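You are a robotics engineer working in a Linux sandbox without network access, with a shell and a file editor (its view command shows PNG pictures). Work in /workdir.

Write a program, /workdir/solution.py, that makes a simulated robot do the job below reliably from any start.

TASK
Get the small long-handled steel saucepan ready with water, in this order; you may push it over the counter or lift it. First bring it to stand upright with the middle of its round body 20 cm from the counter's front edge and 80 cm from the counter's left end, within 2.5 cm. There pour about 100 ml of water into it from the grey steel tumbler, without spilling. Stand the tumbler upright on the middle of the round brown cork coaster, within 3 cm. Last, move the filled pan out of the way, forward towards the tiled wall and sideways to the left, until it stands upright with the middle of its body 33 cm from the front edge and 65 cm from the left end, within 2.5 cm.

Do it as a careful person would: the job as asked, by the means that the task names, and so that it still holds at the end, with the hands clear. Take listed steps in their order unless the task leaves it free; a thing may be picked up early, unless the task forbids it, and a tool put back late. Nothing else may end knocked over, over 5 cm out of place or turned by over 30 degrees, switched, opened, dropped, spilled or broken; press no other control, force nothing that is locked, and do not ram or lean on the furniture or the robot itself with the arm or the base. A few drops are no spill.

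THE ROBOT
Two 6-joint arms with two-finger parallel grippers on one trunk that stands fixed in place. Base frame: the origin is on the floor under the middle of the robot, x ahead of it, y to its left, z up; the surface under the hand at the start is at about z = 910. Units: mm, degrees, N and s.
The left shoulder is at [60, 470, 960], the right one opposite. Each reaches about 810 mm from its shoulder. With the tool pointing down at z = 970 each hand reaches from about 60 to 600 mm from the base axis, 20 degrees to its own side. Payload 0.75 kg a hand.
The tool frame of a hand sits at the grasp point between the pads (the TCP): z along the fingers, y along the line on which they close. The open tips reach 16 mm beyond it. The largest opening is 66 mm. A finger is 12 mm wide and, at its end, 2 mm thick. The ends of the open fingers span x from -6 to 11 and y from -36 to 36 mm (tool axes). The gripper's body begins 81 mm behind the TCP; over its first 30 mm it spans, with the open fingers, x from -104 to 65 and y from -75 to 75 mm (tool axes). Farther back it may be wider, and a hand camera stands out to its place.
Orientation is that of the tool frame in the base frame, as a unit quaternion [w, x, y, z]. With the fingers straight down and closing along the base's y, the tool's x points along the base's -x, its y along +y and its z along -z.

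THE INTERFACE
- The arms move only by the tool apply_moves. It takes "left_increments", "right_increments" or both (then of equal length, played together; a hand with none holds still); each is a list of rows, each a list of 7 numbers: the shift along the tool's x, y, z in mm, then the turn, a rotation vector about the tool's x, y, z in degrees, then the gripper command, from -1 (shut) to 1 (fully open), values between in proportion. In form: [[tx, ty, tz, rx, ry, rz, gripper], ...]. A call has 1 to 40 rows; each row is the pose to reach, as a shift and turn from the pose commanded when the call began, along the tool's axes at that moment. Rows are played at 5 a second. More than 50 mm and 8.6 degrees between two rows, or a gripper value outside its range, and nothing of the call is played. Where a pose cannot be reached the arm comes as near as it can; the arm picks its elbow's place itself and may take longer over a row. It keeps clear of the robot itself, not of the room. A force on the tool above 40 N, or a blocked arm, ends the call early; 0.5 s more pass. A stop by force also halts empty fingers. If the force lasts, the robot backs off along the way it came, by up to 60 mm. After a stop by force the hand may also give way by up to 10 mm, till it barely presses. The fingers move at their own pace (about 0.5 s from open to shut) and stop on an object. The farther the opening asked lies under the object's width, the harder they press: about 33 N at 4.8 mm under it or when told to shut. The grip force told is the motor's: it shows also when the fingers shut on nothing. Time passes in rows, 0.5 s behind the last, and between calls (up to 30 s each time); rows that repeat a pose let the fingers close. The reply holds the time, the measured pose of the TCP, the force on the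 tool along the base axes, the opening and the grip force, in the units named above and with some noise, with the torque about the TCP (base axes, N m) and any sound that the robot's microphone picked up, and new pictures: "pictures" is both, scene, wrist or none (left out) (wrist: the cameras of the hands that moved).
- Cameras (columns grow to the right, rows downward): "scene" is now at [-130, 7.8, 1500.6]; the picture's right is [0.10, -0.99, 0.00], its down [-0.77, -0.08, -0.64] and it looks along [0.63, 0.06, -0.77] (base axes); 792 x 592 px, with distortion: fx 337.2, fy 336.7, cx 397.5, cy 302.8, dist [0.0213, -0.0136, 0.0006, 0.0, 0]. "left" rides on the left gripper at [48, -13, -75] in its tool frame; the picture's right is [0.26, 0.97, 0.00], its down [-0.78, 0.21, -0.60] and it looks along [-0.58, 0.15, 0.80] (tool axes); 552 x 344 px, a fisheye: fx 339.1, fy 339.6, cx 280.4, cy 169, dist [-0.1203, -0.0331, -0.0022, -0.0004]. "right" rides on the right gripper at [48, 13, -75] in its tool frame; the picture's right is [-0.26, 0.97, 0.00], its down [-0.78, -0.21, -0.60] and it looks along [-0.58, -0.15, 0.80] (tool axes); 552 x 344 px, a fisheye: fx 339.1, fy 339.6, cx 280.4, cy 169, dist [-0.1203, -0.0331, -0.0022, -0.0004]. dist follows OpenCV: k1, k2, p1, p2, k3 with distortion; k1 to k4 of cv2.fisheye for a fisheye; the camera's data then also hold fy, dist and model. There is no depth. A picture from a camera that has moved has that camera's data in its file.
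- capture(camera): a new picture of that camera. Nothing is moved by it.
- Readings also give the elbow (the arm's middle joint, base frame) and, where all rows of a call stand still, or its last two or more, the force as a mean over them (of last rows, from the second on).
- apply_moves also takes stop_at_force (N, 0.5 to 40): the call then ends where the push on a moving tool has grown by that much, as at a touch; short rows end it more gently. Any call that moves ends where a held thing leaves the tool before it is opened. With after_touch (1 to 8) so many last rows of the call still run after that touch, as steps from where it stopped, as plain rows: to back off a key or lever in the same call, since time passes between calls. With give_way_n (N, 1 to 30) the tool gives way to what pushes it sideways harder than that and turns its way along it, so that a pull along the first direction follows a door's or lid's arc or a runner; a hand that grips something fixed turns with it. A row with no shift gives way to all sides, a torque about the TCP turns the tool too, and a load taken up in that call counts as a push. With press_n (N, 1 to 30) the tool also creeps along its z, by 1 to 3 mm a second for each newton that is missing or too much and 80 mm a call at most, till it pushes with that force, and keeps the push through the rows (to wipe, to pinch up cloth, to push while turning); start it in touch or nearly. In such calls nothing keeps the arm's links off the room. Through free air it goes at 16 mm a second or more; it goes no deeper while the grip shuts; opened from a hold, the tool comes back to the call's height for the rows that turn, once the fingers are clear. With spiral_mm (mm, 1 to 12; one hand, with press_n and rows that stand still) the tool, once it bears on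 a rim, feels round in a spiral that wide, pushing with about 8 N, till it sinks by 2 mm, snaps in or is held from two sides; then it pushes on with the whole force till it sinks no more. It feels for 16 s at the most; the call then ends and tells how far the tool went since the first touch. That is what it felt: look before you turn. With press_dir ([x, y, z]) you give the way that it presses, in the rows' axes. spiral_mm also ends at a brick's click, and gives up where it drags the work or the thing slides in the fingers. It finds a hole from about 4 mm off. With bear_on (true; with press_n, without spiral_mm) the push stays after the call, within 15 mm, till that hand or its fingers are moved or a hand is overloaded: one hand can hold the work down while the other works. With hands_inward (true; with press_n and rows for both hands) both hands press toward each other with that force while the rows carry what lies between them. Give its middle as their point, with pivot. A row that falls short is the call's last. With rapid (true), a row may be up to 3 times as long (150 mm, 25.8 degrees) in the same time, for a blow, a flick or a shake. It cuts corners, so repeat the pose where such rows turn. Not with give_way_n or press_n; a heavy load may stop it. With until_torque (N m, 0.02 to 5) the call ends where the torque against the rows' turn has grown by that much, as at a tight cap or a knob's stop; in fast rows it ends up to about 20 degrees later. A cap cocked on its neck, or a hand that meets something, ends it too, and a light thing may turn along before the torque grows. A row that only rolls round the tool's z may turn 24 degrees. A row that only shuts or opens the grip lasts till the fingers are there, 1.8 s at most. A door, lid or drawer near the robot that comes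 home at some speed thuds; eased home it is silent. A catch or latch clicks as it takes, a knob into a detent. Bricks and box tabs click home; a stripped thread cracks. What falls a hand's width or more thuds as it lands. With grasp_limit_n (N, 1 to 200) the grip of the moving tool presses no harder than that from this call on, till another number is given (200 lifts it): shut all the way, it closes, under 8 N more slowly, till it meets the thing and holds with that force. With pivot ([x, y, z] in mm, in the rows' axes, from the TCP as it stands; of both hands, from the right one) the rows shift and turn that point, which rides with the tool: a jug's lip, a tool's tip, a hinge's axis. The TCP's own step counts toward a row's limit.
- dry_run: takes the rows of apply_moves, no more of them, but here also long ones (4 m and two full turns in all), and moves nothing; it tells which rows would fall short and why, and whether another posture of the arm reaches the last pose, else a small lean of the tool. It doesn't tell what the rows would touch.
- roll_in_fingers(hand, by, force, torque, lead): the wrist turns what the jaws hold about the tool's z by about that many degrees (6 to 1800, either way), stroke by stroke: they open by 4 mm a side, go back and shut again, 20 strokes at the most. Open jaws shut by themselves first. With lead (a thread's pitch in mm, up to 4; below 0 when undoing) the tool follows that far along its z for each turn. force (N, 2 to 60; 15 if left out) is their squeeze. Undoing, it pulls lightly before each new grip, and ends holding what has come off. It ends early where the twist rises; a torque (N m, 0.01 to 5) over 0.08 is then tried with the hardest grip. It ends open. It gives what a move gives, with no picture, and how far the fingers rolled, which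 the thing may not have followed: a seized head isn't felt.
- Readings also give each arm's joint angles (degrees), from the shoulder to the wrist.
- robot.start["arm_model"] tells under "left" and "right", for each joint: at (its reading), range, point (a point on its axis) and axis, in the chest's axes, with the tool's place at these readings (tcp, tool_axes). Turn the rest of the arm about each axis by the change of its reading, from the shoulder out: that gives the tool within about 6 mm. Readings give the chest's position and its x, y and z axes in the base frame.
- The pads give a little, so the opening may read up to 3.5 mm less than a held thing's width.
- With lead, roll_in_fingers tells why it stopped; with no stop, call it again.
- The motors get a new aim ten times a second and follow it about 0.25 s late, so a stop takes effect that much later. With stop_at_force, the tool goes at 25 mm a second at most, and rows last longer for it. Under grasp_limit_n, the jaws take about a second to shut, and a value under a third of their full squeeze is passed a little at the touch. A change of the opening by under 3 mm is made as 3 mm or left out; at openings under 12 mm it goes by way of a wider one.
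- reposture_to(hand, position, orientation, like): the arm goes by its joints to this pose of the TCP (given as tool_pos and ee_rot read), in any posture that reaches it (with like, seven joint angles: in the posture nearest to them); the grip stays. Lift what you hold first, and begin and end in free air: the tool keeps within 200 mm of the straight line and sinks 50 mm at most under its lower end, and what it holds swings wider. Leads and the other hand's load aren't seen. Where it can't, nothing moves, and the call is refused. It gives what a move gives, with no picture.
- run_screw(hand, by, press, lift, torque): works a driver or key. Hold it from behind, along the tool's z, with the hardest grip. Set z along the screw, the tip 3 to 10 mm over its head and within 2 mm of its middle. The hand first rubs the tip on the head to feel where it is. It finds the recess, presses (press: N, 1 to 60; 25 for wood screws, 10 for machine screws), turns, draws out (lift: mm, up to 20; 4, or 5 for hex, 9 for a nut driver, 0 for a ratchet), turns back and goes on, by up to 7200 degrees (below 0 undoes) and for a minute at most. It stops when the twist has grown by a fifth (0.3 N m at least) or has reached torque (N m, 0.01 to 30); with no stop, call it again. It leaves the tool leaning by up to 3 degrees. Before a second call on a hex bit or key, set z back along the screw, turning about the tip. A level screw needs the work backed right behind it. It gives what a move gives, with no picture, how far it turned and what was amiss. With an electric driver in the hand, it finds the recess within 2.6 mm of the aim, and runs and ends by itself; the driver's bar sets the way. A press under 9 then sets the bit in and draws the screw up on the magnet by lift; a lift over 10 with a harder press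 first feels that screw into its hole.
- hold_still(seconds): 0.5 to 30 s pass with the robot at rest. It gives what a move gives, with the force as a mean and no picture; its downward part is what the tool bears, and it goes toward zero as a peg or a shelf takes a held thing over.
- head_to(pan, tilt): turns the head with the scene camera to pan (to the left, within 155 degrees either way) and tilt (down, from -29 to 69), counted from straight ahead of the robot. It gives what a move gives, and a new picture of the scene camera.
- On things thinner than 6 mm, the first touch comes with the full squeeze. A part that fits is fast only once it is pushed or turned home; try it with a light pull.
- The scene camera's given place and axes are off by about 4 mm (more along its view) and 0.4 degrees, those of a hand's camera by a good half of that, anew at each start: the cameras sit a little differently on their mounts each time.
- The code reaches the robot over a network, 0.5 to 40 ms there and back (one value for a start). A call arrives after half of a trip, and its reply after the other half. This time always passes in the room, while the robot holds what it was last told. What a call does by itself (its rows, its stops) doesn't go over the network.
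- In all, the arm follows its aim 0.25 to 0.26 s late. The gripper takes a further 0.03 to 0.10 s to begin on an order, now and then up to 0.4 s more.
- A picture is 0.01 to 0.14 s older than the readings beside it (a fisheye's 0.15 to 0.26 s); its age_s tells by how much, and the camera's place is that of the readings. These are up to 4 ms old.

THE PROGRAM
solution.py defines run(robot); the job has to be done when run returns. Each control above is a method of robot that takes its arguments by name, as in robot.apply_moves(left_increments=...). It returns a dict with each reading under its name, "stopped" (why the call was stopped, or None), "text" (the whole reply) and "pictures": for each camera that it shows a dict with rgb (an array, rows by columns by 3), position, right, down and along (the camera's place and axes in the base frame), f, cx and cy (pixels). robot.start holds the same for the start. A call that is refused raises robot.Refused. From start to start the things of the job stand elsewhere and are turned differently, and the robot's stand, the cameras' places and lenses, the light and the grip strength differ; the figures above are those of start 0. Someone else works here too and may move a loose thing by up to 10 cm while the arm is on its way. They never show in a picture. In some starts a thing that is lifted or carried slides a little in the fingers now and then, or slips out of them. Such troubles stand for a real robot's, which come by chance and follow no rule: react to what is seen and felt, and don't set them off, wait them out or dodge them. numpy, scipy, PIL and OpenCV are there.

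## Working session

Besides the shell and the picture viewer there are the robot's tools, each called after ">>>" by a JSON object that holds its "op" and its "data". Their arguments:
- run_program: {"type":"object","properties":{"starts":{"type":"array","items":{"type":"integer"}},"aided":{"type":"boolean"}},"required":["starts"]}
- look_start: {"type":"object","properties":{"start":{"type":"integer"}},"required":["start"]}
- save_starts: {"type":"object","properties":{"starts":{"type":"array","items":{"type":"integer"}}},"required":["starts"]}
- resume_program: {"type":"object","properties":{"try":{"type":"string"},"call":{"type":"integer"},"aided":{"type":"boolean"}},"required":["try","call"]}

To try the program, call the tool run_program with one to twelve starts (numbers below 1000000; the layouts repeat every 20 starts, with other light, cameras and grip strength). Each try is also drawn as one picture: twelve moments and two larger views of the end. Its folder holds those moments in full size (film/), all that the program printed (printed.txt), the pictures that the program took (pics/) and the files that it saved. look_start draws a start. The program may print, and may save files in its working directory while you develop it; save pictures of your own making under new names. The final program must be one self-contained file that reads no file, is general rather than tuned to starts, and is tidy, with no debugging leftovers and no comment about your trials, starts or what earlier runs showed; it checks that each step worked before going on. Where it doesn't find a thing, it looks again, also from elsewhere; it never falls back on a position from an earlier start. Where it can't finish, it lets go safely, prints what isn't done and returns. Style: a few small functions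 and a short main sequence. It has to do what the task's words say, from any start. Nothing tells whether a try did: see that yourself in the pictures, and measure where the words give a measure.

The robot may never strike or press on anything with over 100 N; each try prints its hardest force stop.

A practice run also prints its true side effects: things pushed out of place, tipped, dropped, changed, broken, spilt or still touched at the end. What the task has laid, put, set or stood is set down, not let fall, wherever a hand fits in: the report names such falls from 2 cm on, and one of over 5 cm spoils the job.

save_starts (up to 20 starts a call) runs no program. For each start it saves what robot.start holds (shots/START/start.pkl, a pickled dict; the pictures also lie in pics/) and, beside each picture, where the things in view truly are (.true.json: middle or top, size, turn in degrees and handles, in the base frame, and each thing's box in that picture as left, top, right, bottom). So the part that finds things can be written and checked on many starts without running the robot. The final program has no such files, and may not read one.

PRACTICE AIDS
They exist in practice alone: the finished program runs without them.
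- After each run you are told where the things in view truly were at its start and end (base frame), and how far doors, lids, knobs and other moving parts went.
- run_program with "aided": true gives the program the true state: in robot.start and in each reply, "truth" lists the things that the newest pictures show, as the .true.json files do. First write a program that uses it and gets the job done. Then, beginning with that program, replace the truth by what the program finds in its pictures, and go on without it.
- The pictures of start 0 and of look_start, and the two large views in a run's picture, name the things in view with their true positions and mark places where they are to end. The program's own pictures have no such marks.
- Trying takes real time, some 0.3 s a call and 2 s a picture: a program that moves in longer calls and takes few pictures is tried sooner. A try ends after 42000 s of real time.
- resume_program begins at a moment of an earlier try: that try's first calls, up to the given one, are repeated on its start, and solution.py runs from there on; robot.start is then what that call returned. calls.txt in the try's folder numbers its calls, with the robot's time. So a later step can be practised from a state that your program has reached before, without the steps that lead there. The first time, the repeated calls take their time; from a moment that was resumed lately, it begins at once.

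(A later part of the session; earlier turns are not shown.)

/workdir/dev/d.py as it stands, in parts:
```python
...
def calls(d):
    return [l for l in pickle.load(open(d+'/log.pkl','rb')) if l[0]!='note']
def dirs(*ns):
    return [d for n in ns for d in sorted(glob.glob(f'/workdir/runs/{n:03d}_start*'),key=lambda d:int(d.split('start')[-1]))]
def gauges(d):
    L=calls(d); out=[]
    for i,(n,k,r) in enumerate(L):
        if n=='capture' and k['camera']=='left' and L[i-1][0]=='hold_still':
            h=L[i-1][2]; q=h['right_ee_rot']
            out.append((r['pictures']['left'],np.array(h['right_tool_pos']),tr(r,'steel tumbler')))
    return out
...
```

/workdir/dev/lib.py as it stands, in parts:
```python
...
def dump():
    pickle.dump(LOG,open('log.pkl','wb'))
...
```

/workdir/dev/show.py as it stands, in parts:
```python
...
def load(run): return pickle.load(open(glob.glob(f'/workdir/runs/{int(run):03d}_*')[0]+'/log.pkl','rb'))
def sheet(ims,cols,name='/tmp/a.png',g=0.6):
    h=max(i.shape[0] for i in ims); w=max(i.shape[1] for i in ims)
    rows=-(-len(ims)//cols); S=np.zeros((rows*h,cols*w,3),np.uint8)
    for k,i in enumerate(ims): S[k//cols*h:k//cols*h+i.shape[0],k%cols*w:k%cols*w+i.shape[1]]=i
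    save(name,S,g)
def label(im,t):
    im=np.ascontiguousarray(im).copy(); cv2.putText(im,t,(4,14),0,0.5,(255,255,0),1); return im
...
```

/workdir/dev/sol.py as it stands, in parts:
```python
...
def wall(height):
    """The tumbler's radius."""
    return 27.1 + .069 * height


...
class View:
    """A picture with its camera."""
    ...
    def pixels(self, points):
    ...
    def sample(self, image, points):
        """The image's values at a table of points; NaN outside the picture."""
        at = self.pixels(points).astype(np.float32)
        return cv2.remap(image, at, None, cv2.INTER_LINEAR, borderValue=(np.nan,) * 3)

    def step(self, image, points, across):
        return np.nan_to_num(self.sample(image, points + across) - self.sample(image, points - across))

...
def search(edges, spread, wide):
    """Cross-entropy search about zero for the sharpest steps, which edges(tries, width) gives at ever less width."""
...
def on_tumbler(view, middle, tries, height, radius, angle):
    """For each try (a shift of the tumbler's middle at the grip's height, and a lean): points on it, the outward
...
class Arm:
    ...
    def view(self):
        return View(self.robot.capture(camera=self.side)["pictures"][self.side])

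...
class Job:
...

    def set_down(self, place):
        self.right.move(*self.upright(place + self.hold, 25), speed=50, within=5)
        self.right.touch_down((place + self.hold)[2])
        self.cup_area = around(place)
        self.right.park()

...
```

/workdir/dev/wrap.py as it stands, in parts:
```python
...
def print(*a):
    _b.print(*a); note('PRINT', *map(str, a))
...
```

```bash
cd /workdir; for s in 35; do echo == $s; grep -v "spot_pan\|slide_pan" runs/015_start$s/out.txt | cut -c1-190 | sed -n 1,150p; done
```

```text
== 35
  1 apply t=3 l n=11 p=[262,471,1169] q=[-1,-25,94,0,112,0] F=15 op=65.9
  2 apply t=4 r n=4 p=[265,-471,1168] q=[0,-25,93,0,112,0] F=15 op=65.9
  3 head_ P=[405,232,959] y90 t0 T=[316,-100,957] t0 M=[573,-20,913]
  4 head_ P=[405,232,959] y90 t0 T=[316,-100,957] t0 M=[573,-20,913]
   ## spot_corner [231.7 856.8 910. ] 2.45
   ## >take_tumbler
  5 head_ P=[405,232,959] y90 t0 T=[316,-100,957] t0 M=[573,-20,913]
   ## spot_tumbler [314.8 -96.5 910. ] 1.72
  6 apply t=12 r n=21 p=[280,-172,1100] q=[42,-28,130,51,30,-61] F=7 op=65.9
  7 head_ P=[405,232,959] y90 t0 T=[316,-100,957] t0 M=[573,-20,913]
   ## spot_tumbler [314.7 -96.4 910. ] 1.77
  8 apply t=16 r n=8 p=[286,-168,963] q=[41,-12,146,120,27,-136] F=7 op=65.9
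  9 head_ P=[405,232,959] y90 t0 T=[316,-100,957] t0 M=[573,-20,913]
   ## spot_tumbler [314.8 -96.3 910. ] 1.76
 10 captu right P=[405,232,959] y90 t0 T=[316,-100,957] t0 M=[573,-20,913]
   ## sight_outline [308.7 -95.6 944.4] 1.63
 11 apply t=18 r n=5 p=[286,-154,940] q=[44,-6,146,130,28,-145] F=13 op=65.9
 12 apply t=20 r n=5 p=[292,-129,944] q=[47,-3,141,134,26,-148] F=13 op=65.9
 13 captu right P=[405,232,959] y90 t0 T=[316,-100,957] t0 M=[573,-20,913]
   ## sight_outline [310.3 -95.5 945.5] 1.52
 14 apply t=22 r n=6 p=[311,-94,946] q=[49,3,134,135,24,-147] F=12 op=65.9
 15 apply t=24 r n=6 p=[312,-94,945] q=[49,3,134,136,23,-147] F=9 op=58.0
 16 apply t=27 r n=14 p=[313,-91,1077] q=[49,-11,118,50,22,-57] F=12 op=58.0
 17 apply t=29 r n=4 p=[311,-94,1095] q=[49,-13,118,50,22,-57] F=8 op=58.0
 18 apply t=33 r n=21 p=[433,-473,1099] q=[-11,-29,131,52,26,-58] F=15 op=58.0
 19 head_ P=[405,232,959] y90 t0 T=[427,-481,1114] t4 M=[573,-20,913]
   ## >take_handle [406.  237.3 910. ]
 20 head_ P=[405,232,959] y90 t0 T=[428,-481,1115] t4 M=[573,-20,913]
   ## spot_handle 90.0 1.4
 21 apply t=40 l n=22 p=[403,426,1086] q=[-7,-3,92,25,94,-96] F=15 op=65.9
 22 head_ P=[405,232,959] y90 t0 T=[428,-481,1116] t5 M=[573,-20,913]
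 23 apply t=43 l n=4 p=[407,400,1036] q=[-2,-2,100,25,83,-96] F=8 op=65.9
 24 head_ P=[405,232,959] y90 t0 T=[428,-481,1116] t5 M=[573,-20,913]
 25 apply t=45 l n=4 p=[408,390,1007] q=[0,-1,105,25,77,-97] F=7 op=65.9
 26 head_ P=[405,232,959] y90 t0 T=[428,-481,1116] t5 M=[573,-20,913]
 27 apply t=48 l n=4 p=[407,377,981] q=[1,1,108,26,72,-97] F=8 op=65.9
 28 apply t=50 l n=6 p=[407,376,980] q=[1,1,108,27,72,-97] F=5 op=26.7
   ## <take_handle 89.99999987114296
 29 head_ P=[407,232,960] y90 t1 T=[428,-481,1116] t5 M=[573,-20,913]
 30 apply t=53 l n=8 p=[387,332,974] q=[10,-4,115,26,63,-80] F=14 op=25.6
 31 apply t=56 l n=9 p=[369,274,976] q=[22,-7,118,23,54,-58] F=15 op=25.6
 32 apply t=58 l n=9 p=[347,223,978] q=[36,-7,118,13,48,-29] F=10 op=25.6
 33 apply t=60 l n=10 p=[338,159,992] q=[49,-3,111,-1,46,2] F=15 op=25.6
 34 apply t=62 l n=4 p=[338,156,987] q=[49,-2,111,0,45,1] F=5 op=25.4
 35 apply t=63 l n=4 p=[338,157,984] q=[48,-2,111,0,45,0] F=6 op=25.4
 36 head_ P=[431,46,964] y130 t2 T=[429,-481,1116] t5 M=[573,-20,913]
 37 apply t=65 l n=4 p=[335,162,976] q=[48,-2,113,0,45,0] F=15 op=25.4
 38 apply t=67 l n=4 p=[334,164,975] q=[48,-3,114,0,44,0] F=17 op=25.4
 39 apply t=68 l n=4 p=[333,166,977] q=[48,-3,114,0,45,0] F=10 op=25.4
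 40 apply t=70 l n=4 p=[334,166,978] q=[48,-3,113,0,45,0] F=11 op=25.4
 41 head_ P=[427,56,961] y130 t1 T=[429,-481,1115] t5 M=[573,-20,913]
 42 apply t=72 l n=6 p=[335,166,983] q=[48,-4,113,0,45,0] F=6 op=65.3
 43 apply t=75 l n=12 p=[305,198,1081] q=[48,-15,106,0,63,0] F=9 op=65.3
 44 apply t=78 l n=13 p=[254,473,1174] q=[-3,-28,94,2,112,-2] F=15 op=65.3
 45 apply t=80 r n=4 p=[438,-470,1094] q=[-9,-27,130,46,24,-53] F=13 op=58.0
 46 head_ P=[427,57,959] y130 t0 T=[434,-477,1110] t3 M=[573,-20,913]
 47 apply t=82 r n=4 p=[440,-469,1095] q=[-8,-27,130,46,24,-52] F=14 op=58.0
 48 head_ P=[427,57,959] y130 t0 T=[435,-476,1111] t3 M=[573,-20,913]
 49 head_ P=[427,57,959] y130 t0 T=[435,-476,1112] t3 M=[573,-20,913]
   ## >gauge
 50 apply t=92 r n=35 p=[239,163,1080] q=[74,26,69,-2,24,1] F=25 op=57.5
 51 apply t=94 r n=4 p=[236,166,1091] q=[74,26,67,0,26,0] F=23 op=57.5
 52 apply t=97 l n=15 p=[206,217,1253] q=[60,-4,55,0,124,0] F=24 op=65.3
 53 hold_ t=98 r n=0 p=[235,166,1092] q=[75,26,67,0,26,0] F=15 op=57.5
 54 captu left P=[427,57,959] y130 t0 T=[234,162,1112] t7 M=[573,-20,913]
   ## sight_level 56.5 1.2
   ## <gauge 142.14387903028208
   ## >tip [428.6  60.4 910. ] 66.68800803428925
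 55 apply t=102 r n=16 p=[478,13,1084] q=[54,21,85,-88,14,77] F=10 op=57.3
 56 apply t=104 r n=4 p=[480,9,1079] q=[53,21,87,-98,15,87] F=9 op=57.3
 57 head_ P=[427,57,959] y130 t0 T=[469,2,1089] t26 M=[573,-20,913]
 58 apply t=112 r n=32 p=[479,7,1071] q=[53,21,89,-110,16,44] F=5 op=57.1
 59 hold_ t=114 r n=0 p=[478,7,1070] q=[54,21,89,-110,16,44] F=3 op=57.1
 60 apply t=117 r n=13 p=[480,9,1073] q=[53,21,86,-88,15,74] F=8 op=56.7
 61 apply t=118 r n=4 p=[482,11,1083] q=[53,21,84,-85,15,72] F=9 op=56.7
 62 apply t=120 r n=4 p=[480,8,1100] q=[53,20,84,-86,15,74] F=15 op=56.7
   ## <tip 66.95325925791026
   ## >gauge
 63 apply t=124 r n=16 p=[232,159,1115] q=[75,23,68,-3,25,1] F=24 op=56.7
 64 apply t=125 r n=4 p=[230,166,1095] q=[75,25,68,0,25,0] F=13 op=56.7
 65 apply t=126 l n=4 p=[203,216,1255] q=[61,-3,54,0,124,0] F=15 op=65.3
 66 hold_ t=128 r n=0 p=[231,166,1095] q=[75,25,68,0,25,0] F=12 op=56.7
 67 captu left P=[427,57,959] y130 t0 T=[228,157,1116] t16 M=[573,-20,913]
   ## sight_level 30.4 0.9
 68 apply t=129 l n=4 p=[193,208,1244] q=[64,-5,58,-2,121,14] F=16 op=65.3
 69 hold_ t=131 r n=0 p=[231,166,1095] q=[75,25,68,0,25,0] F=10 op=56.7
 70 captu left P=[427,57,959] y130 t0 T=[228,157,1116] t16 M=[573,-20,913]
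   ## sight_level 37.4 0.65
 71 apply t=133 l n=7 p=[209,229,1268] q=[57,-4,51,2,126,-14] F=24 op=65.3
 72 hold_ t=134 r n=0 p=[231,166,1094] q=[75,26,68,0,25,0] F=8 op=56.7
 73 captu left P=[427,57,959] y130 t0 T=[228,157,1116] t16 M=[573,-20,913]
   ## sight_level 35.3 0.99
   ## PRINT Trouble: can't see the water in the tumbler
 74 apply t=139 l n=17 p=[263,469,1168] q=[-1,-25,93,1,112,-1] F=13 op=65.3
 75 apply t=146 r n=35 p=[436,-471,1088] q=[-10,-27,131,51,24,-57] F=14 op=56.7
 76 head_ P=[427,57,959] y130 t0 T=[423,-480,1106] t15 M=[573,-20,913]
 77 head_ P=[427,57,959] y130 t0 T=[423,-480,1106] t15 M=[573,-20,913]
   ## >gauge
 78 apply t=156 r n=35 p=[242,164,1084] q=[74,26,68,-1,25,0] F=25 op=56.7
 79 apply t=157 r n=4 p=[234,168,1086] q=[75,26,67,0,25,0] F=18 op=56.7
 80 apply t=161 l n=15 p=[203,218,1248] q=[61,-5,58,-1,122,1] F=22 op=65.3
 81 hold_ t=162 r n=0 p=[234,168,1088] q=[75,26,67,0,25,0] F=8 op=56.7
 82 captu left P=[427,57,959] y130 t0 T=[231,159,1109] t15 M=[573,-20,913]
   ## sight_level 30.7 0.87
 83 apply t=164 l n=4 p=[198,208,1233] q=[63,-6,62,-2,119,13] F=22 op=65.3
 84 hold_ t=165 r n=0 p=[233,168,1088] q=[75,26,67,0,25,0] F=6 op=56.7
 85 captu left P=[427,57,959] y130 t0 T=[230,159,1110] t15 M=[573,-20,913]
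   ## sight_level 43.3 0.85
 86 apply t=168 l n=7 p=[209,230,1260] q=[57,-6,55,2,124,-13] F=22 op=65.3
 87 apply t=169 l n=4 p=[216,225,1257] q=[56,-4,54,2,124,-15] F=24 op=65.3
 88 hold_ t=170 r n=0 p=[233,168,1089] q=[75,26,67,0,25,0] F=4 op=56.7
 89 captu left P=[427,57,959] y130 t0 T=[230,159,1110] t15 M=[573,-20,913]
   ## sight_level 33.2 1.07
   ## <gauge 76.98661954752497
   ## >tip [428.5  60.2 910. ] 66.68800803428925
 90 apply t=174 r n=16 p=[478,12,1089] q=[54,20,85,-87,15,76] F=13 op=56.7
 91 apply t=176 r n=4 p=[479,7,1077] q=[53,20,87,-100,15,88] F=12 op=56.7
 92 head_ P=[427,57,959] y130 t0 T=[466,-2,1088] t30 M=[573,-20,913]
 93 apply t=184 r n=32 p=[480,5,1067] q=[53,21,89,-109,16,42] F=3 op=56.7
 94 hold_ t=186 r n=0 p=[480,5,1066] q=[53,21,89,-108,16,42] F=5 op=56.7
 95 apply t=189 r n=13 p=[480,9,1073] q=[54,21,86,-88,15,75] F=7 op=56.7
 96 apply t=190 r n=4 p=[481,11,1082] q=[54,21,84,-84,15,73] F=8 op=56.7
 97 apply t=192 r n=4 p=[479,10,1100] q=[54,20,84,-87,15,74] F=14 op=56.7
   ## <tip 66.95526958932112
   ## >gauge
 98 apply t=195 r n=16 p=[233,158,1117] q=[75,23,68,-3,25,2] F=13 op=56.7
 99 apply t=197 r n=4 p=[232,167,1092] q=[75,26,68,0,25,0] F=23 op=56.7
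100 apply t=198 l n=4 p=[203,216,1254] q=[61,-4,54,0,124,0] F=14 op=65.3
101 hold_ t=200 r n=0 p=[232,167,1093] q=[75,26,68,0,25,0] F=18 op=56.7
102 captu left P=[427,57,959] y130 t0 T=[229,158,1114] t16 M=[573,-20,913]
   ## sight_level 32.4 0.97
103 apply t=201 l n=4 p=[193,208,1239] q=[64,-6,60,-2,120,15] F=22 op=65.3
104 hold_ t=203 r n=0 p=[232,168,1093] q=[75,26,67,0,25,0] F=15 op=56.7
105 captu left P=[427,57,959] y130 t0 T=[229,158,1114] t16 M=[573,-20,913]
   ## sight_level 32.2 0.65
106 apply t=205 l n=7 p=[210,229,1267] q=[57,-4,52,2,126,-14] F=24 op=65.3
107 apply t=206 l n=4 p=[213,226,1263] q=[57,-3,52,2,126,-14] F=7 op=65.3
108 hold_ t=208 r n=0 p=[232,168,1093] q=[75,26,67,0,25,0] F=11 op=56.7
109 captu left P=[427,57,959] y130 t0 T=[229,159,1114] t16 M=[573,-20,913]
   ## sight_level 34.5 1.03
   ## <gauge 80.722259733799
   ## >tip [428.5  60.2 910. ] 78.19259842606269
110 apply t=212 r n=16 p=[480,13,1083] q=[53,21,85,-87,14,76] F=7 op=56.7
111 apply t=213 r n=4 p=[480,9,1075] q=[53,21,87,-98,15,86] F=15 op=56.7
112 head_ P=[427,57,959] y130 t0 T=[467,0,1086] t30 M=[573,-20,913]
113 apply t=221 r n=32 p=[481,4,1069] q=[53,21,89,-109,16,30] F=3 op=56.7
114 hold_ t=223 r n=0 p=[481,4,1068] q=[53,21,89,-109,16,30] F=3 op=56.7
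115 apply t=227 r n=16 p=[480,9,1075] q=[53,21,86,-87,15,74] F=7 op=56.7
116 apply t=228 r n=4 p=[480,10,1084] q=[54,21,85,-87,15,75] F=9 op=56.7
   ## <tip 78.45559501103479
```

```bash
cd /workdir/dev; cat d.py; cat inhand.py
```

```text
import pickle,glob,numpy as np,cv2
from show import sheet,label,dots,tr,project,save
import sol as S
np.set_printoptions(precision=1,suppress=True,linewidth=220)
def calls(d):
    return [l for l in pickle.load(open(d+'/log.pkl','rb')) if l[0]!='note']
def dirs(*ns):
    return [d for n in ns for d in sorted(glob.glob(f'/workdir/runs/{n:03d}_start*'),key=lambda d:int(d.split('start')[-1]))]
def gauges(d):
    L=calls(d); out=[]
    for i,(n,k,r) in enumerate(L):
        if n=='capture' and k['camera']=='left' and L[i-1][0]=='hold_still':
            h=L[i-1][2]; q=h['right_ee_rot']
            out.append((r['pictures']['left'],np.array(h['right_tool_pos']),tr(r,'steel tumbler')))
    return out
def scenes(d):
    "levelled scene views with truth"
    L=calls(d); M=None; last=None
    for i,(n,k,r) in enumerate(L):
        if 'left_tool_pos' in r: last=r
        if n=='head_to' and M is None:
            v=S.View(r['pictures']['scene']); M=v.mount_error()
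        if M is not None and 'scene' in (r.get('pictures') or {}):
            v=S.View(r['pictures']['scene']); v.axes=M@v.axes
            yield i,v,r,last
def truepan(r):
    t=tr(r,'milk pan'); c=np.array(t['centre'])-74.5*S.heading(t['yaw'])-3*S.heading(t['yaw']-90); c[2]=910; return c,t['yaw'],t['tilt']
def truecorner(d):
    c=np.array(tr(calls(d)[0][2],'granite counter')['top']); return c+[-390,950,0]
import sys
from d import *
from scipy.spatial.transform import Rotation as R
for d in dirs(*map(int,sys.argv[1:])):
    L=calls(d); last=None; out=[]
    for i,(n,k,r) in enumerate(L):
        if 'right_tool_pos' in r: last=r
        t=tr(r,'steel tumbler')
        if t and last['right_opening']<65 and n=='capture':
            T=R.from_quat(np.roll(last['right_ee_rot'],-1)); ax=(T*S.aim(0,S.CUP_PITCH).inv()).apply([0,0,1])
            rel=(T*S.aim(0,S.CUP_PITCH).inv()).inv().apply(np.array(t['centre'])-last['right_tool_pos'])
            o=f"{last['time_s']:.0f}s:{t['tilt']}/{np.degrees(np.arccos(ax[2])):.0f}"
            if not out or out[-1].split(':')[1]!=o.split(':')[1]: out.append(o)
    g=[r['right_grasp_force'] for n,k,r in L if r.get('right_opening',66)<65]; op=[r['right_opening'] for n,k,r in L if r.get('right_opening',66)<65]
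    print(d.split('/')[-1],'grip',np.median(g),op[0],op[-1],' '.join(out))
```

```bash
cd /workdir/dev; python - <<'E'
from d import *
d=dirs(15)[0]
L=calls(d)
for n,k,r in L:
    if n=='capture' and k['camera']=='left':
        for t in r['truth']: print(t)
        print(r.keys()); print({k:v for k,v in r['pictures']['left'].items() if k!='rgb'})
        break
E
python inhand.py 14 15; cat show.py; for s in 25 147 104 41; do echo == $s; grep -v "spot_pan\|slide_pan" ../runs/015_start$s/out.txt | awk '/>gauge/{p=1} />stand_tumbler/{p=0} p' | grep -v "apply.* l n=" | cut -c1-170; done
```

```text
{'name': 'milk pan', 'centre': [422.0, 108.0, 959.0], 'size': [288.0, 145.0, 98.0], 'yaw': 136.0, 'tilt': 0, 'foot_top_z': [910.0, 1008.0], 'handles': [[358.0, 164.0, 986.0]]}
{'name': 'granite counter', 'top': [670.0, -100.0, 910.0], 'size': [1800.0, 740.0], 'yaw': -90.0}
{'name': 'steel tumbler', 'centre': [238.0, 168.0, 1100.0], 'size': [76.0, 74.0, 93.0], 'yaw': -42.0, 'tilt': 5, 'foot_top_z': [1049.0, 1151.0]}
{'name': 'coaster', 'centre': [595.0, -35.0, 913.0], 'size': [100.0, 100.0, 6.0], 'yaw': -2.0, 'tilt': 0, 'foot_top_z': [910.0, 916.0]}
{'name': 'kitchen scale tare button', 'centre': [578.0, 359.0, 929.0], 'handles': [[578.0, 359.0, 931.0]], 'moves': 'slides', 'axis': [0.0, 0.0, -1.0], 'now': -0.0, 'shut_open': [0.0, 2.0]}
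dict_keys(['stopped', 'text', 'taken', 'truth', 'pictures'])
{'position': array([ 162.4,  262. , 1320.5]), 'right': array([ 0.7,  0.7, -0. ]), 'down': array([ 0.5, -0.5,  0.7]), 'along': array([ 0.5, -0.5, -0.7]), 'f': 339.1, 'cx': 280.4, 'cy': 169.0, 'fy': 339.6, 'dist': array([-0.1, -0. , -0. , -0. ]), 'model': 'fisheye', 'age_s': 0.192}
014_start1 grip 25.3 58.8 54.0 92s:10/1 122s:9/0
014_start3 grip 25.7 57.9 57.6 91s:2/1 119s:2/0
014_start6 grip 19.7 59.8 59.0 89s:2/1 120s:1/0
014_start7 grip 32.7 58.7 58.3 91s:3/0
014_start10 grip 27.75 58.8 58.4 110s:3/1 141s:2/0
014_start12 grip 21.3 59.2 53.0 90s:4/0 121s:6/1 149s:7/0 178s:11/1
014_start13 grip 25.8 58.6 58.2 86s:1/1 119s:2/0
014_start14 grip 31.5 59.0 58.8 87s:2/1 117s:3/0
015_start20 grip 29.5 60.2 54.8 86s:5/1 116s:8/0
015_start25 grip 32.2 58.8 57.1 93s:2/0 123s:8/0
015_start28 grip 19.45 58.9 51.9 115s:11/0 144s:8/0
015_start35 grip 27.2 58.0 56.5 98s:7/1 128s:16/0 162s:15/1 200s:16/0 236s:17/0 269s:17/1 305s:18/0 340s:17/1 418s:18/0 482s:18/1
015_start38 grip 32.150000000000006 58.8 58.5 95s:4/1 121s:3/0 151s:2/2
015_start41 grip 32.5 57.9 55.8 88s:11/1 117s:9/0
015_start62 grip 31.6 58.4 52.5 90s:1/0 152s:6/0 182s:9/0
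015_start83 grip 26.1 57.0 53.3 90s:4/0 121s:9/0 150s:11/0
015_start104 grip 29.2 59.2 58.9 87s:1/0
015_start126 grip 22.8 59.2 58.8 90s:2/1 121s:1/0
015_start147 grip 30.85 58.7 56.8 88s:6/1 116s:9/1
015_start169 grip 29.5 58.5 54.0 104s:9/1 134s:8/0
import sys,pickle,glob,numpy as np,cv2
from cam import *
def load(run): return pickle.load(open(glob.glob(f'/workdir/runs/{int(run):03d}_*')[0]+'/log.pkl','rb'))
def sheet(ims,cols,name='/tmp/a.png',g=0.6):
    h=max(i.shape[0] for i in ims); w=max(i.shape[1] for i in ims)
    rows=-(-len(ims)//cols); S=np.zeros((rows*h,cols*w,3),np.uint8)
    for k,i in enumerate(ims): S[k//cols*h:k//cols*h+i.shape[0],k%cols*w:k%cols*w+i.shape[1]]=i
    save(name,S,g)
def label(im,t):
    im=np.ascontiguousarray(im).copy(); cv2.putText(im,t,(4,14),0,0.5,(255,255,0),1); return im
def circ(c,r,n=60):
    a=np.linspace(0,2*np.pi,n,endpoint=False); return np.array(c,float)+r*np.c_[np.cos(a),np.sin(a),0*a]
def dots(im,uv,col=(255,0,0)):
    for u,v in uv:
        if 0<=round(u)<im.shape[1] and 0<=round(v)<im.shape[0]: im[int(round(v)),int(round(u))]=col
def runs(n):
    out={}
    for d in glob.glob(f'/workdir/runs/{int(n):03d}_start*'):
        try: out[int(d.split('start')[-1])]=pickle.load(open(d+'/log.pkl','rb'))
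        except Exception as e: pass
    return dict(sorted(out.items()))
def tr(r,name):
    for t in r.get('truth',[]):
        if t['name']==name: return t
np.set_printoptions(precision=1,suppress=True,linewidth=200)
== 25
   ## >gauge
 46 apply t=84 r n=35 p=[244,165,1083] q=[74,27,67,-1,26,0] F=24 op=58.5
 47 apply t=86 r n=4 p=[236,168,1084] q=[75,27,67,0,25,0] F=16 op=58.5
 48 apply t=87 r n=4 p=[235,168,1082] q=[75,27,67,0,25,0] F=17 op=58.5
 49 apply t=88 r n=4 p=[234,165,1093] q=[75,26,68,0,25,0] F=22 op=58.5
 51 hold_ t=93 r n=0 p=[234,165,1094] q=[75,25,68,0,25,0] F=18 op=58.5
 52 captu left P=[477,54,959] y136 t0 T=[245,161,1098] t2 M=[716,-111,913]
   ## sight_level 56.2 1.34
   ## <gauge 141.5521019994322
   ## >tip [482.5  56.3 910. ] 66.84041699134329
 53 apply t=98 r n=18 p=[526,-4,1114] q=[49,23,76,-73,15,62] F=15 op=58.5
 54 apply t=99 r n=4 p=[532,1,1082] q=[50,26,77,-86,16,74] F=4 op=58.5
 55 apply t=100 r n=4 p=[530,0,1073] q=[50,26,78,-87,16,75] F=1 op=58.5
 56 head_ P=[477,54,959] y136 t0 T=[543,-10,1080] t24 M=[716,-111,913]
 57 apply t=108 r n=32 p=[528,2,1058] q=[50,27,80,-98,16,31] F=3 op=58.5
 58 hold_ t=110 r n=0 p=[528,2,1057] q=[50,27,80,-98,16,31] F=3 op=58.5
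 59 apply t=114 r n=14 p=[530,4,1068] q=[50,27,77,-75,16,62] F=7 op=57.4
 60 apply t=115 r n=4 p=[529,3,1086] q=[50,26,76,-73,16,60] F=8 op=57.4
   ## <tip 66.96043715001872
   ## >gauge
 61 apply t=119 r n=18 p=[235,160,1119] q=[75,23,68,-4,24,2] F=23 op=57.1
 62 apply t=120 r n=4 p=[231,166,1096] q=[75,25,67,0,26,0] F=23 op=57.1
 64 hold_ t=123 r n=0 p=[232,166,1096] q=[75,26,67,0,26,0] F=13 op=57.1
 65 captu left P=[477,54,959] y136 t0 T=[242,161,1108] t8 M=[716,-111,913]
   ## sight_level 9.8 1.03
   ## <gauge 18.145026490427433
 67 apply t=134 r n=35 p=[438,-468,1087] q=[-9,-27,131,49,24,-55] F=13 op=57.1
== 147
   ## >gauge
 44 apply t=82 r n=35 p=[243,165,1086] q=[74,26,67,-2,26,0] F=24 op=58.0
 45 apply t=83 r n=4 p=[236,168,1088] q=[74,27,67,0,25,0] F=8 op=58.0
 47 hold_ t=88 r n=0 p=[235,168,1087] q=[75,26,67,0,25,0] F=6 op=58.0
 48 captu left P=[482,141,959] y141 t0 T=[236,172,1089] t6 M=[634,-130,913]
   ## sight_level 56.7 1.26
   ## <gauge 143.3290305494129
   ## >tip [489.2 139.5 910. ] 66.38277870370452
 49 apply t=92 r n=17 p=[535,88,1101] q=[54,42,46,-44,23,30] F=27 op=58.0
 50 apply t=93 r n=4 p=[540,86,1082] q=[54,43,48,-51,22,38] F=6 op=58.0
 51 apply t=95 r n=4 p=[540,86,1070] q=[54,43,50,-54,21,40] F=7 op=58.0
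 52 head_ P=[482,141,959] y141 t0 T=[538,92,1078] t29 M=[634,-130,913]
 53 apply t=103 r n=32 p=[538,88,1054] q=[54,43,53,-59,19,-9] F=14 op=57.7
 54 hold_ t=105 r n=0 p=[538,88,1054] q=[54,43,52,-59,19,-9] F=11 op=57.7
 55 apply t=108 r n=13 p=[540,86,1087] q=[54,43,46,-46,24,31] F=21 op=57.7
   ## <tip 66.16052903349491
   ## >gauge
 56 apply t=112 r n=17 p=[235,167,1077] q=[75,27,69,-1,24,0] F=19 op=57.7
 57 apply t=113 r n=4 p=[234,164,1090] q=[75,26,68,0,25,0] F=11 op=57.7
 59 hold_ t=116 r n=0 p=[234,164,1093] q=[75,25,68,0,25,0] F=9 op=57.7
 60 captu left P=[482,141,959] y141 t0 T=[234,168,1095] t9 M=[634,-130,913]
   ## sight_level 8.3 1.23
   ## <gauge 14.835255570623533
 62 apply t=127 r n=35 p=[431,-474,1088] q=[-12,-28,132,55,26,-60] F=12 op=57.0
 63 apply t=129 r n=4 p=[440,-471,1096] q=[-9,-27,129,46,25,-53] F=13 op=56.8
== 104
   ## >gauge
 46 apply t=81 r n=35 p=[239,163,1085] q=[74,26,68,-2,25,1] F=23 op=59.2
 47 apply t=82 r n=4 p=[236,166,1093] q=[74,26,67,1,25,-1] F=20 op=59.2
 49 hold_ t=87 r n=0 p=[235,167,1093] q=[74,26,67,1,26,-1] F=13 op=59.2
 50 captu left P=[423,96,959] y139 t0 T=[237,172,1099] t1 M=[664,-121,913]
   ## sight_level 59.3 1.31
   ## <gauge 151.0845572720681
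   ## >tip [419.7  94.9 910. ] 64.45318394207284
 51 apply t=91 r n=15 p=[469,47,1094] q=[56,24,78,-75,16,64] F=17 op=59.2
 52 apply t=92 r n=4 p=[474,46,1082] q=[56,25,79,-89,16,77] F=3 op=59.2
 53 apply t=94 r n=4 p=[473,44,1075] q=[56,26,80,-88,16,76] F=2 op=59.2
 54 head_ P=[423,96,959] y139 t0 T=[475,49,1083] t21 M=[664,-121,913]
 55 apply t=102 r n=32 p=[472,44,1056] q=[56,26,82,-100,16,36] F=2 op=59.0
 56 hold_ t=104 r n=0 p=[472,45,1055] q=[56,26,82,-100,16,36] F=2 op=59.0
 57 apply t=107 r n=13 p=[474,47,1066] q=[56,26,78,-76,16,63] F=7 op=59.0
 58 apply t=108 r n=4 p=[473,46,1092] q=[56,25,77,-77,16,64] F=9 op=59.0
   ## <tip 64.39172302285247
   ## >gauge
 59 apply t=112 r n=15 p=[232,159,1119] q=[75,23,68,-3,24,1] F=22 op=59.0
 60 apply t=113 r n=4 p=[232,165,1095] q=[75,25,68,-1,25,1] F=23 op=59.0
 62 hold_ t=116 r n=0 p=[232,166,1095] q=[75,26,68,-1,25,0] F=14 op=59.0
 63 captu left P=[423,96,959] y139 t0 T=[234,171,1101] t1 M=[664,-121,913]
   ## sight_level 33.5 1.02
   ## <gauge 77.51876660518047
   ## >tip [419.7  94.9 910. ] 70.81261737441756
 64 apply t=119 r n=15 p=[472,47,1094] q=[56,25,77,-76,15,65] F=12 op=59.0
 65 apply t=121 r n=4 p=[474,45,1081] q=[56,25,79,-89,16,77] F=4 op=59.0
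 66 apply t=122 r n=4 p=[473,44,1075] q=[56,25,80,-89,16,76] F=3 op=59.0
 67 head_ P=[423,96,959] y139 t0 T=[475,49,1084] t21 M=[664,-121,913]
 68 apply t=130 r n=32 p=[472,45,1054] q=[56,27,82,-99,16,28] F=6 op=59.0
 69 hold_ t=132 r n=0 p=[472,44,1053] q=[56,27,82,-99,16,28] F=4 op=59.0
 70 apply t=135 r n=15 p=[474,47,1065] q=[56,27,78,-77,16,64] F=8 op=59.0
 71 apply t=137 r n=4 p=[472,44,1094] q=[56,24,78,-78,16,65] F=8 op=59.0
   ## <tip 70.72066966330601
   ## >gauge
 72 apply t=140 r n=15 p=[234,160,1118] q=[75,23,68,-3,25,2] F=22 op=59.0
 73 apply t=142 r n=4 p=[232,166,1096] q=[75,26,67,0,25,0] F=21 op=59.0
 75 hold_ t=144 r n=0 p=[232,167,1096] q=[75,26,67,0,25,0] F=18 op=59.0
 76 captu left P=[423,96,959] y139 t0 T=[234,172,1102] t1 M=[664,-121,913]
   ## sight_level 28.1 1.0
   ## <gauge 63.32722342458481
   ## >tip [419.7  94.9 910. ] 73.82332960293373
 77 apply t=148 r n=15 p=[472,46,1093] q=[56,25,77,-76,15,64] F=12 op=59.0
 78 apply t=149 r n=4 p=[474,45,1081] q=[56,25,79,-88,15,76] F=5 op=59.0
 79 apply t=151 r n=4 p=[473,44,1074] q=[56,25,80,-89,15,77] F=3 op=59.0
 80 head_ P=[423,96,959] y139 t0 T=[475,49,1083] t21 M=[664,-121,913]
 81 apply t=159 r n=32 p=[471,45,1056] q=[56,26,82,-100,16,25] F=2 op=59.0
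 82 hold_ t=161 r n=0 p=[471,45,1055] q=[56,26,82,-100,16,25] F=2 op=58.9
 83 apply t=164 r n=15 p=[473,47,1065] q=[56,26,78,-76,16,63] F=7 op=58.9
 84 apply t=166 r n=4 p=[472,46,1092] q=[56,25,78,-77,16,64] F=6 op=58.9
   ## <tip 74.15436499061808
   ## >gauge
 85 apply t=169 r n=15 p=[235,159,1118] q=[75,23,68,-3,24,1] F=22 op=58.9
 86 apply t=170 r n=4 p=[232,166,1096] q=[75,26,67,0,25,0] F=22 op=58.9
 88 hold_ t=173 r n=0 p=[233,166,1096] q=[75,26,67,0,25,0] F=18 op=58.9
 89 captu left P=[423,96,959] y139 t0 T=[235,171,1102] t1 M=[664,-121,913]
   ## sight_level 19.4 0.98
 91 hold_ t=176 r n=0 p=[233,166,1096] q=[75,26,67,0,25,0] F=14 op=58.9
 92 captu left P=[423,96,959] y139 t0 T=[235,171,1102] t1 M=[664,-121,913]
   ## sight_level 8.4 1.3
   ## <gauge 14.835255570623533
 94 apply t=187 r n=35 p=[438,-469,1085] q=[-10,-27,131,50,24,-56] F=12 op=58.9
 95 apply t=188 r n=4 p=[441,-472,1093] q=[-9,-27,129,46,24,-53] F=10 op=58.9
== 41
   ## >gauge
 44 apply t=81 r n=35 p=[240,165,1086] q=[74,26,67,-2,26,1] F=23 op=56.2
 45 apply t=83 r n=4 p=[236,166,1086] q=[75,26,67,0,26,0] F=9 op=56.2
 47 hold_ t=88 r n=0 p=[235,167,1087] q=[75,26,67,0,26,0] F=5 op=56.2
 48 captu left P=[426,106,959] y134 t0 T=[247,154,1102] t11 M=[579,-166,913]
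   ## sight_level 50.3 1.32
   ## <gauge 124.62108867161608
   ## >tip [425.4 108.5 910. ] 71.47398898414228
 49 apply t=92 r n=15 p=[475,58,1099] q=[56,27,73,-72,16,60] F=16 op=56.2
 50 apply t=93 r n=4 p=[479,59,1081] q=[56,28,74,-82,16,70] F=4 op=56.2
 51 apply t=94 r n=4 p=[478,58,1073] q=[56,28,75,-80,16,67] F=7 op=56.2
 52 head_ P=[426,106,959] y134 t0 T=[491,38,1086] t18 M=[579,-166,913]
 53 apply t=102 r n=32 p=[479,59,1058] q=[56,29,77,-96,15,24] F=5 op=55.9
 54 hold_ t=104 r n=0 p=[479,59,1058] q=[56,29,77,-96,15,24] F=3 op=55.8
 55 apply t=108 r n=15 p=[479,60,1066] q=[56,29,73,-69,17,56] F=7 op=55.8
 56 apply t=109 r n=4 p=[478,59,1092] q=[56,28,73,-70,17,58] F=8 op=55.8
   ## <tip 71.8547813143216
   ## >gauge
 57 apply t=113 r n=15 p=[234,161,1115] q=[75,24,68,-3,24,1] F=14 op=55.8
 58 apply t=114 r n=4 p=[231,165,1100] q=[75,25,68,0,25,0] F=22 op=55.8
 60 hold_ t=117 r n=0 p=[232,166,1100] q=[75,25,67,1,25,0] F=19 op=55.8
 61 captu left P=[426,106,959] y134 t0 T=[244,152,1115] t9 M=[579,-166,913]
   ## sight_level 6.5 1.34
   ## <gauge 10.147362046004673
 63 apply t=128 r n=35 p=[436,-471,1087] q=[-10,-27,131,50,24,-56] F=12 op=55.8
```

```bash
cd /workdir/dev; cat > g1.py <<'E'
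import sys
from d import *
def crop(p,mid):
    v=S.View(p); c=v.pixels(mid+[0,0,30]).astype(int)
    im=np.pad(p['rgb'],((150,150),(150,150),(0,0)))[c[1]+150-130:c[1]+150+130,c[0]+150-130:c[0]+150+130]
    return cv2.resize(im,None,fx=1.5,fy=1.5,interpolation=cv2.INTER_CUBIC)
if __name__=='__main__':
    ims=[]
    for a in sys.argv[1:]:
        n,s=a.split(':'); d=f'/workdir/runs/{int(n):03d}_start{s}'
        for p,mid,t in gauges(d)[:4]: ims.append(label(crop(p,mid),f'{s} lean {t and t["tilt"]}'))
    sheet(ims,4,g=1)
E
python g1.py 15:25 15:147 15:104 15:41 15:20
```

```text
(no output)
```

View /tmp/a.png

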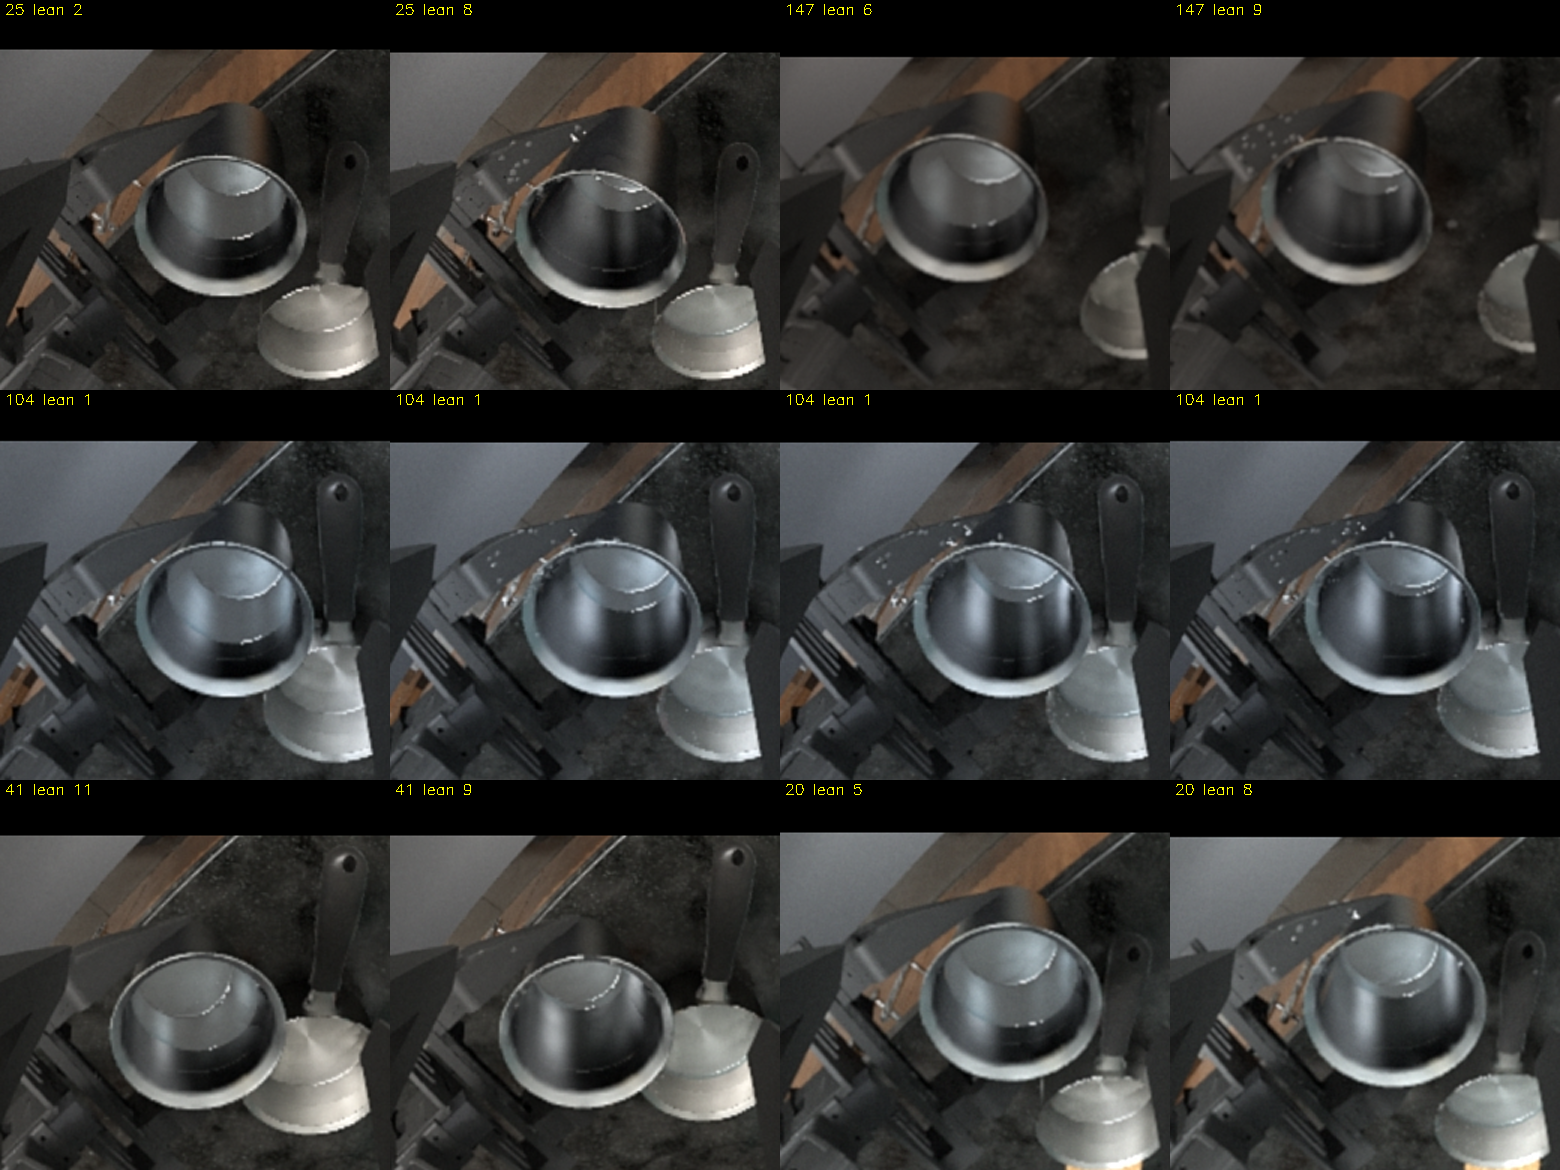

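```bash
cd /workdir/dev; cat > g2.py <<'E'
import sys,os
from d import *
from multiprocessing import Pool
def fit(view,middle):
    def edges(tries, width):
        rim, out, _ = S.on_tumbler(view, middle, tries, S.CUP_H, S.CUP_R, np.arange(0., 360, 7.5))
        neck, far, axis = S.on_tumbler(view, middle, tries, S.CUP_NECK + .5, 32.8, np.linspace(100, 260, 24))
        return view.step(view.rgb, rim, -out * width), view.step(view.rgb, neck, (axis + far) * width * .7)
    return S.search(edges, (14, 14, 10, .06, .06), 6)
def unwrap(view,middle,f,heights=np.arange(-10,92,.5),arc=np.arange(110.,251,1.)):
    lines=np.vstack([S.on_tumbler(view,middle,f[None],h,S.wall(h)-.3,arc)[0] for h in heights])
    return np.nan_to_num(view.sample(view.rgb,lines))
def one(a):
    p,mid,t,name=a; v=S.View(p); f,sc=fit(v,mid); return dict(p=p,mid=mid,t=t,name=name,f=f,sc=sc)
if __name__=='__main__':
    jobs=[]
    for d in dirs(*map(int,sys.argv[1:])):
        try: G=gauges(d)
        except Exception as e: continue
        for k,(p,mid,t) in enumerate(G[:7]): jobs.append((p,mid,t,d.split('/')[-1].replace('_start',':')[1:]+f'.{k}'))
    R=Pool().map(one,jobs); pickle.dump(R,open('/tmp/gauges.pkl','wb')); print(len(R))
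E
nproc; python g2.py 12 13 14 15; python - <<'E'
import sys; sys.path.insert(0,'/workdir/dev')
from g2 import *
R=pickle.load(open('/tmp/gauges.pkl','rb'))
ims=[]
for r in R:
    if not r['name'].startswith('15'): continue
    v=S.View(r['p']); u=unwrap(v,r['mid'],r['f'])[::-1].astype(np.uint8)
    u=cv2.resize(u,None,fx=1.25,fy=1.25)
    for h in range(0,90,10): u[int((91.5-h)*2.5),:6]=(255,0,0)
    lean=np.degrees(np.arctan(np.hypot(*r['f'][3:])))
    ims.append(label(u,f"{r['name'][3:]} {r['t']['tilt']}/{lean:.0f} {r['sc']:.2f}"))
sheet(ims,9,g=.6)
E
```

```text
2
83
```

View /tmp/a.png

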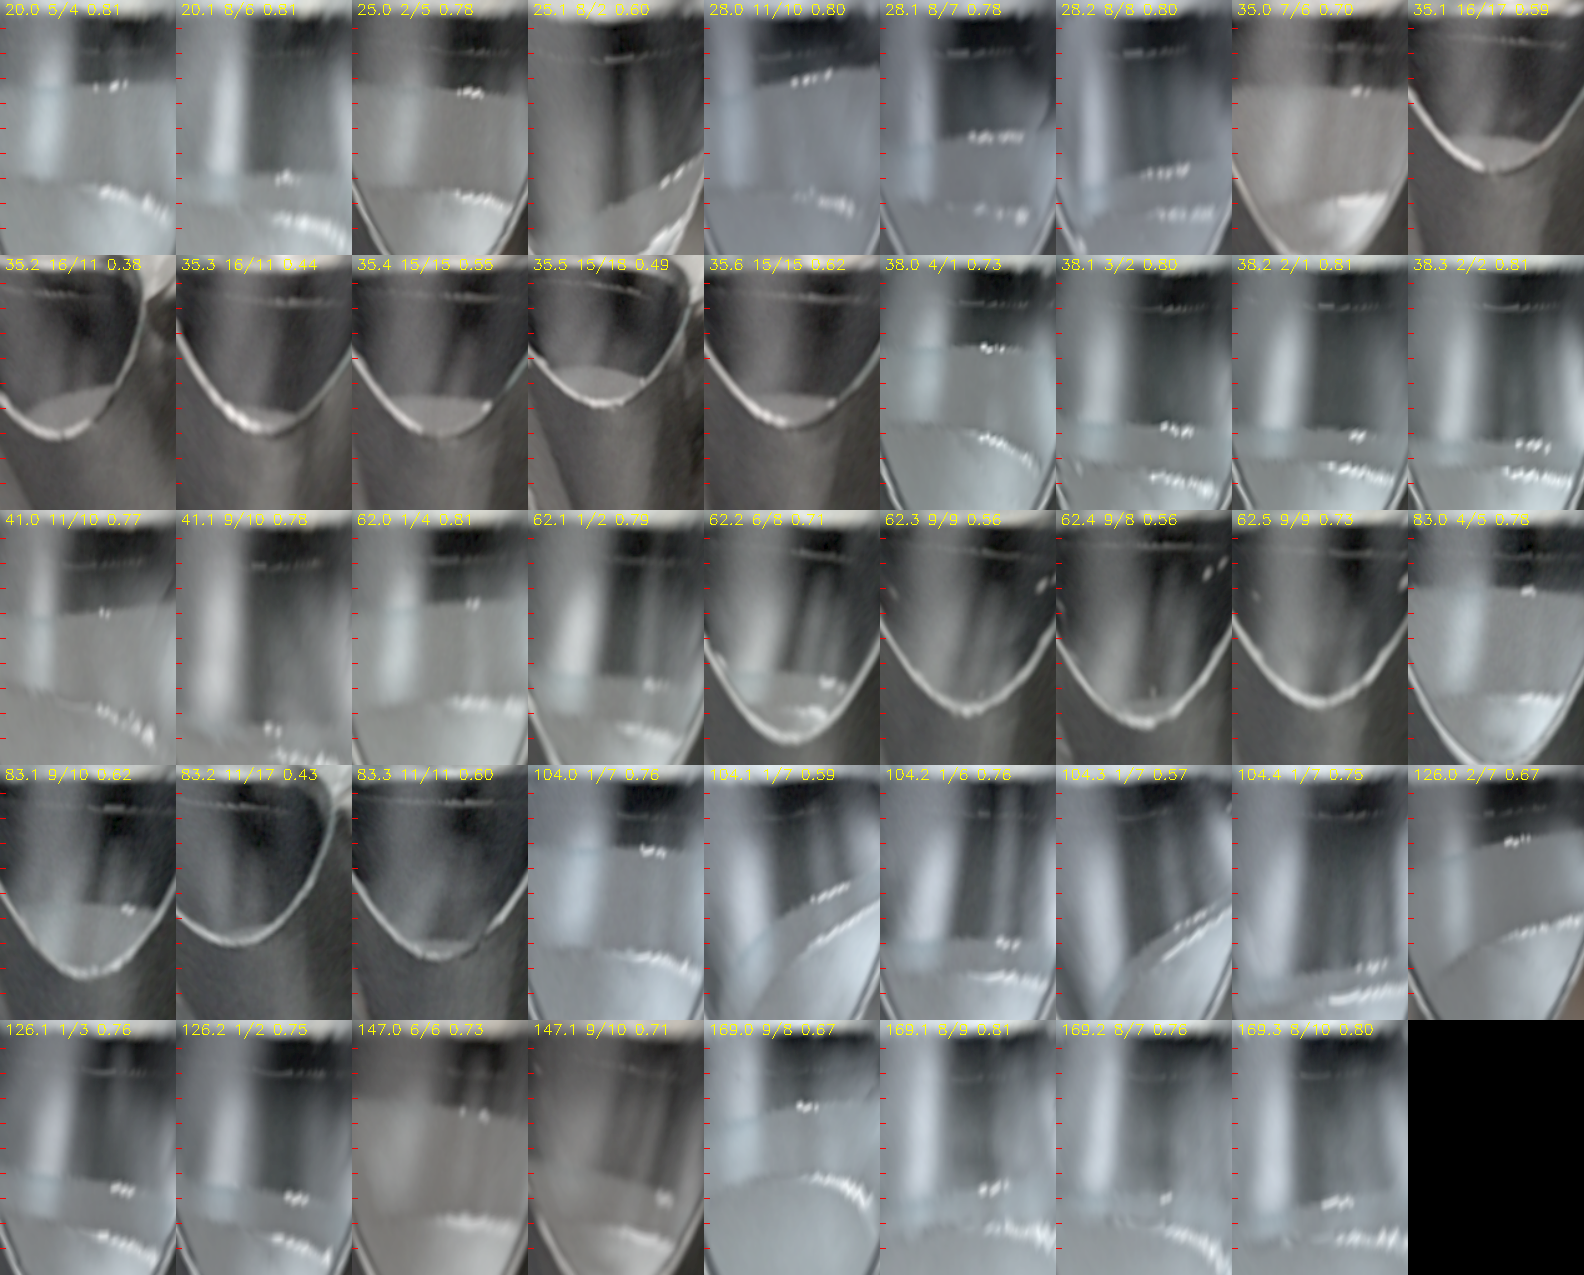

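```bash
cd /workdir/dev; cat > inhand2.py <<'E'
import sys
from d import *
from scipy.spatial.transform import Rotation as R
for d in dirs(*map(int,sys.argv[1:])):
    L=pickle.load(open(d+'/log.pkl','rb')); out=[]; op=None; tag=''
    for n,k,r in L:
        if n=='note':
            if str(k[0]).startswith('>') and k[0][1:] in('gauge','tip','set_down','take_handle'): out.append(k[0][1:4].upper())
            continue
        if 'right_opening' in r:
            o=r['right_opening']
            if o<64.5 and (op is None or abs(o-op)>.25):
                out.append(f"{o}@{r['time_s']:.0f}"+('' if 'right_increments' in k else 's')); op=o
    print(d.split('/')[-1][1:].replace('_start',':'),' '.join(out))
E
python inhand2.py 13 14 15
```

```text
13:2 59.3@23 TAK GAU TIP 59.0@100 GAU TIP GAU SET TAKTraceback (most recent call last):
  File "/workdir/dev/inhand2.py", line 5, in <module>
    L=pickle.load(open(d+'/log.pkl','rb')); out=[]; op=None; tag=''
EOFError: Ran out of input
```

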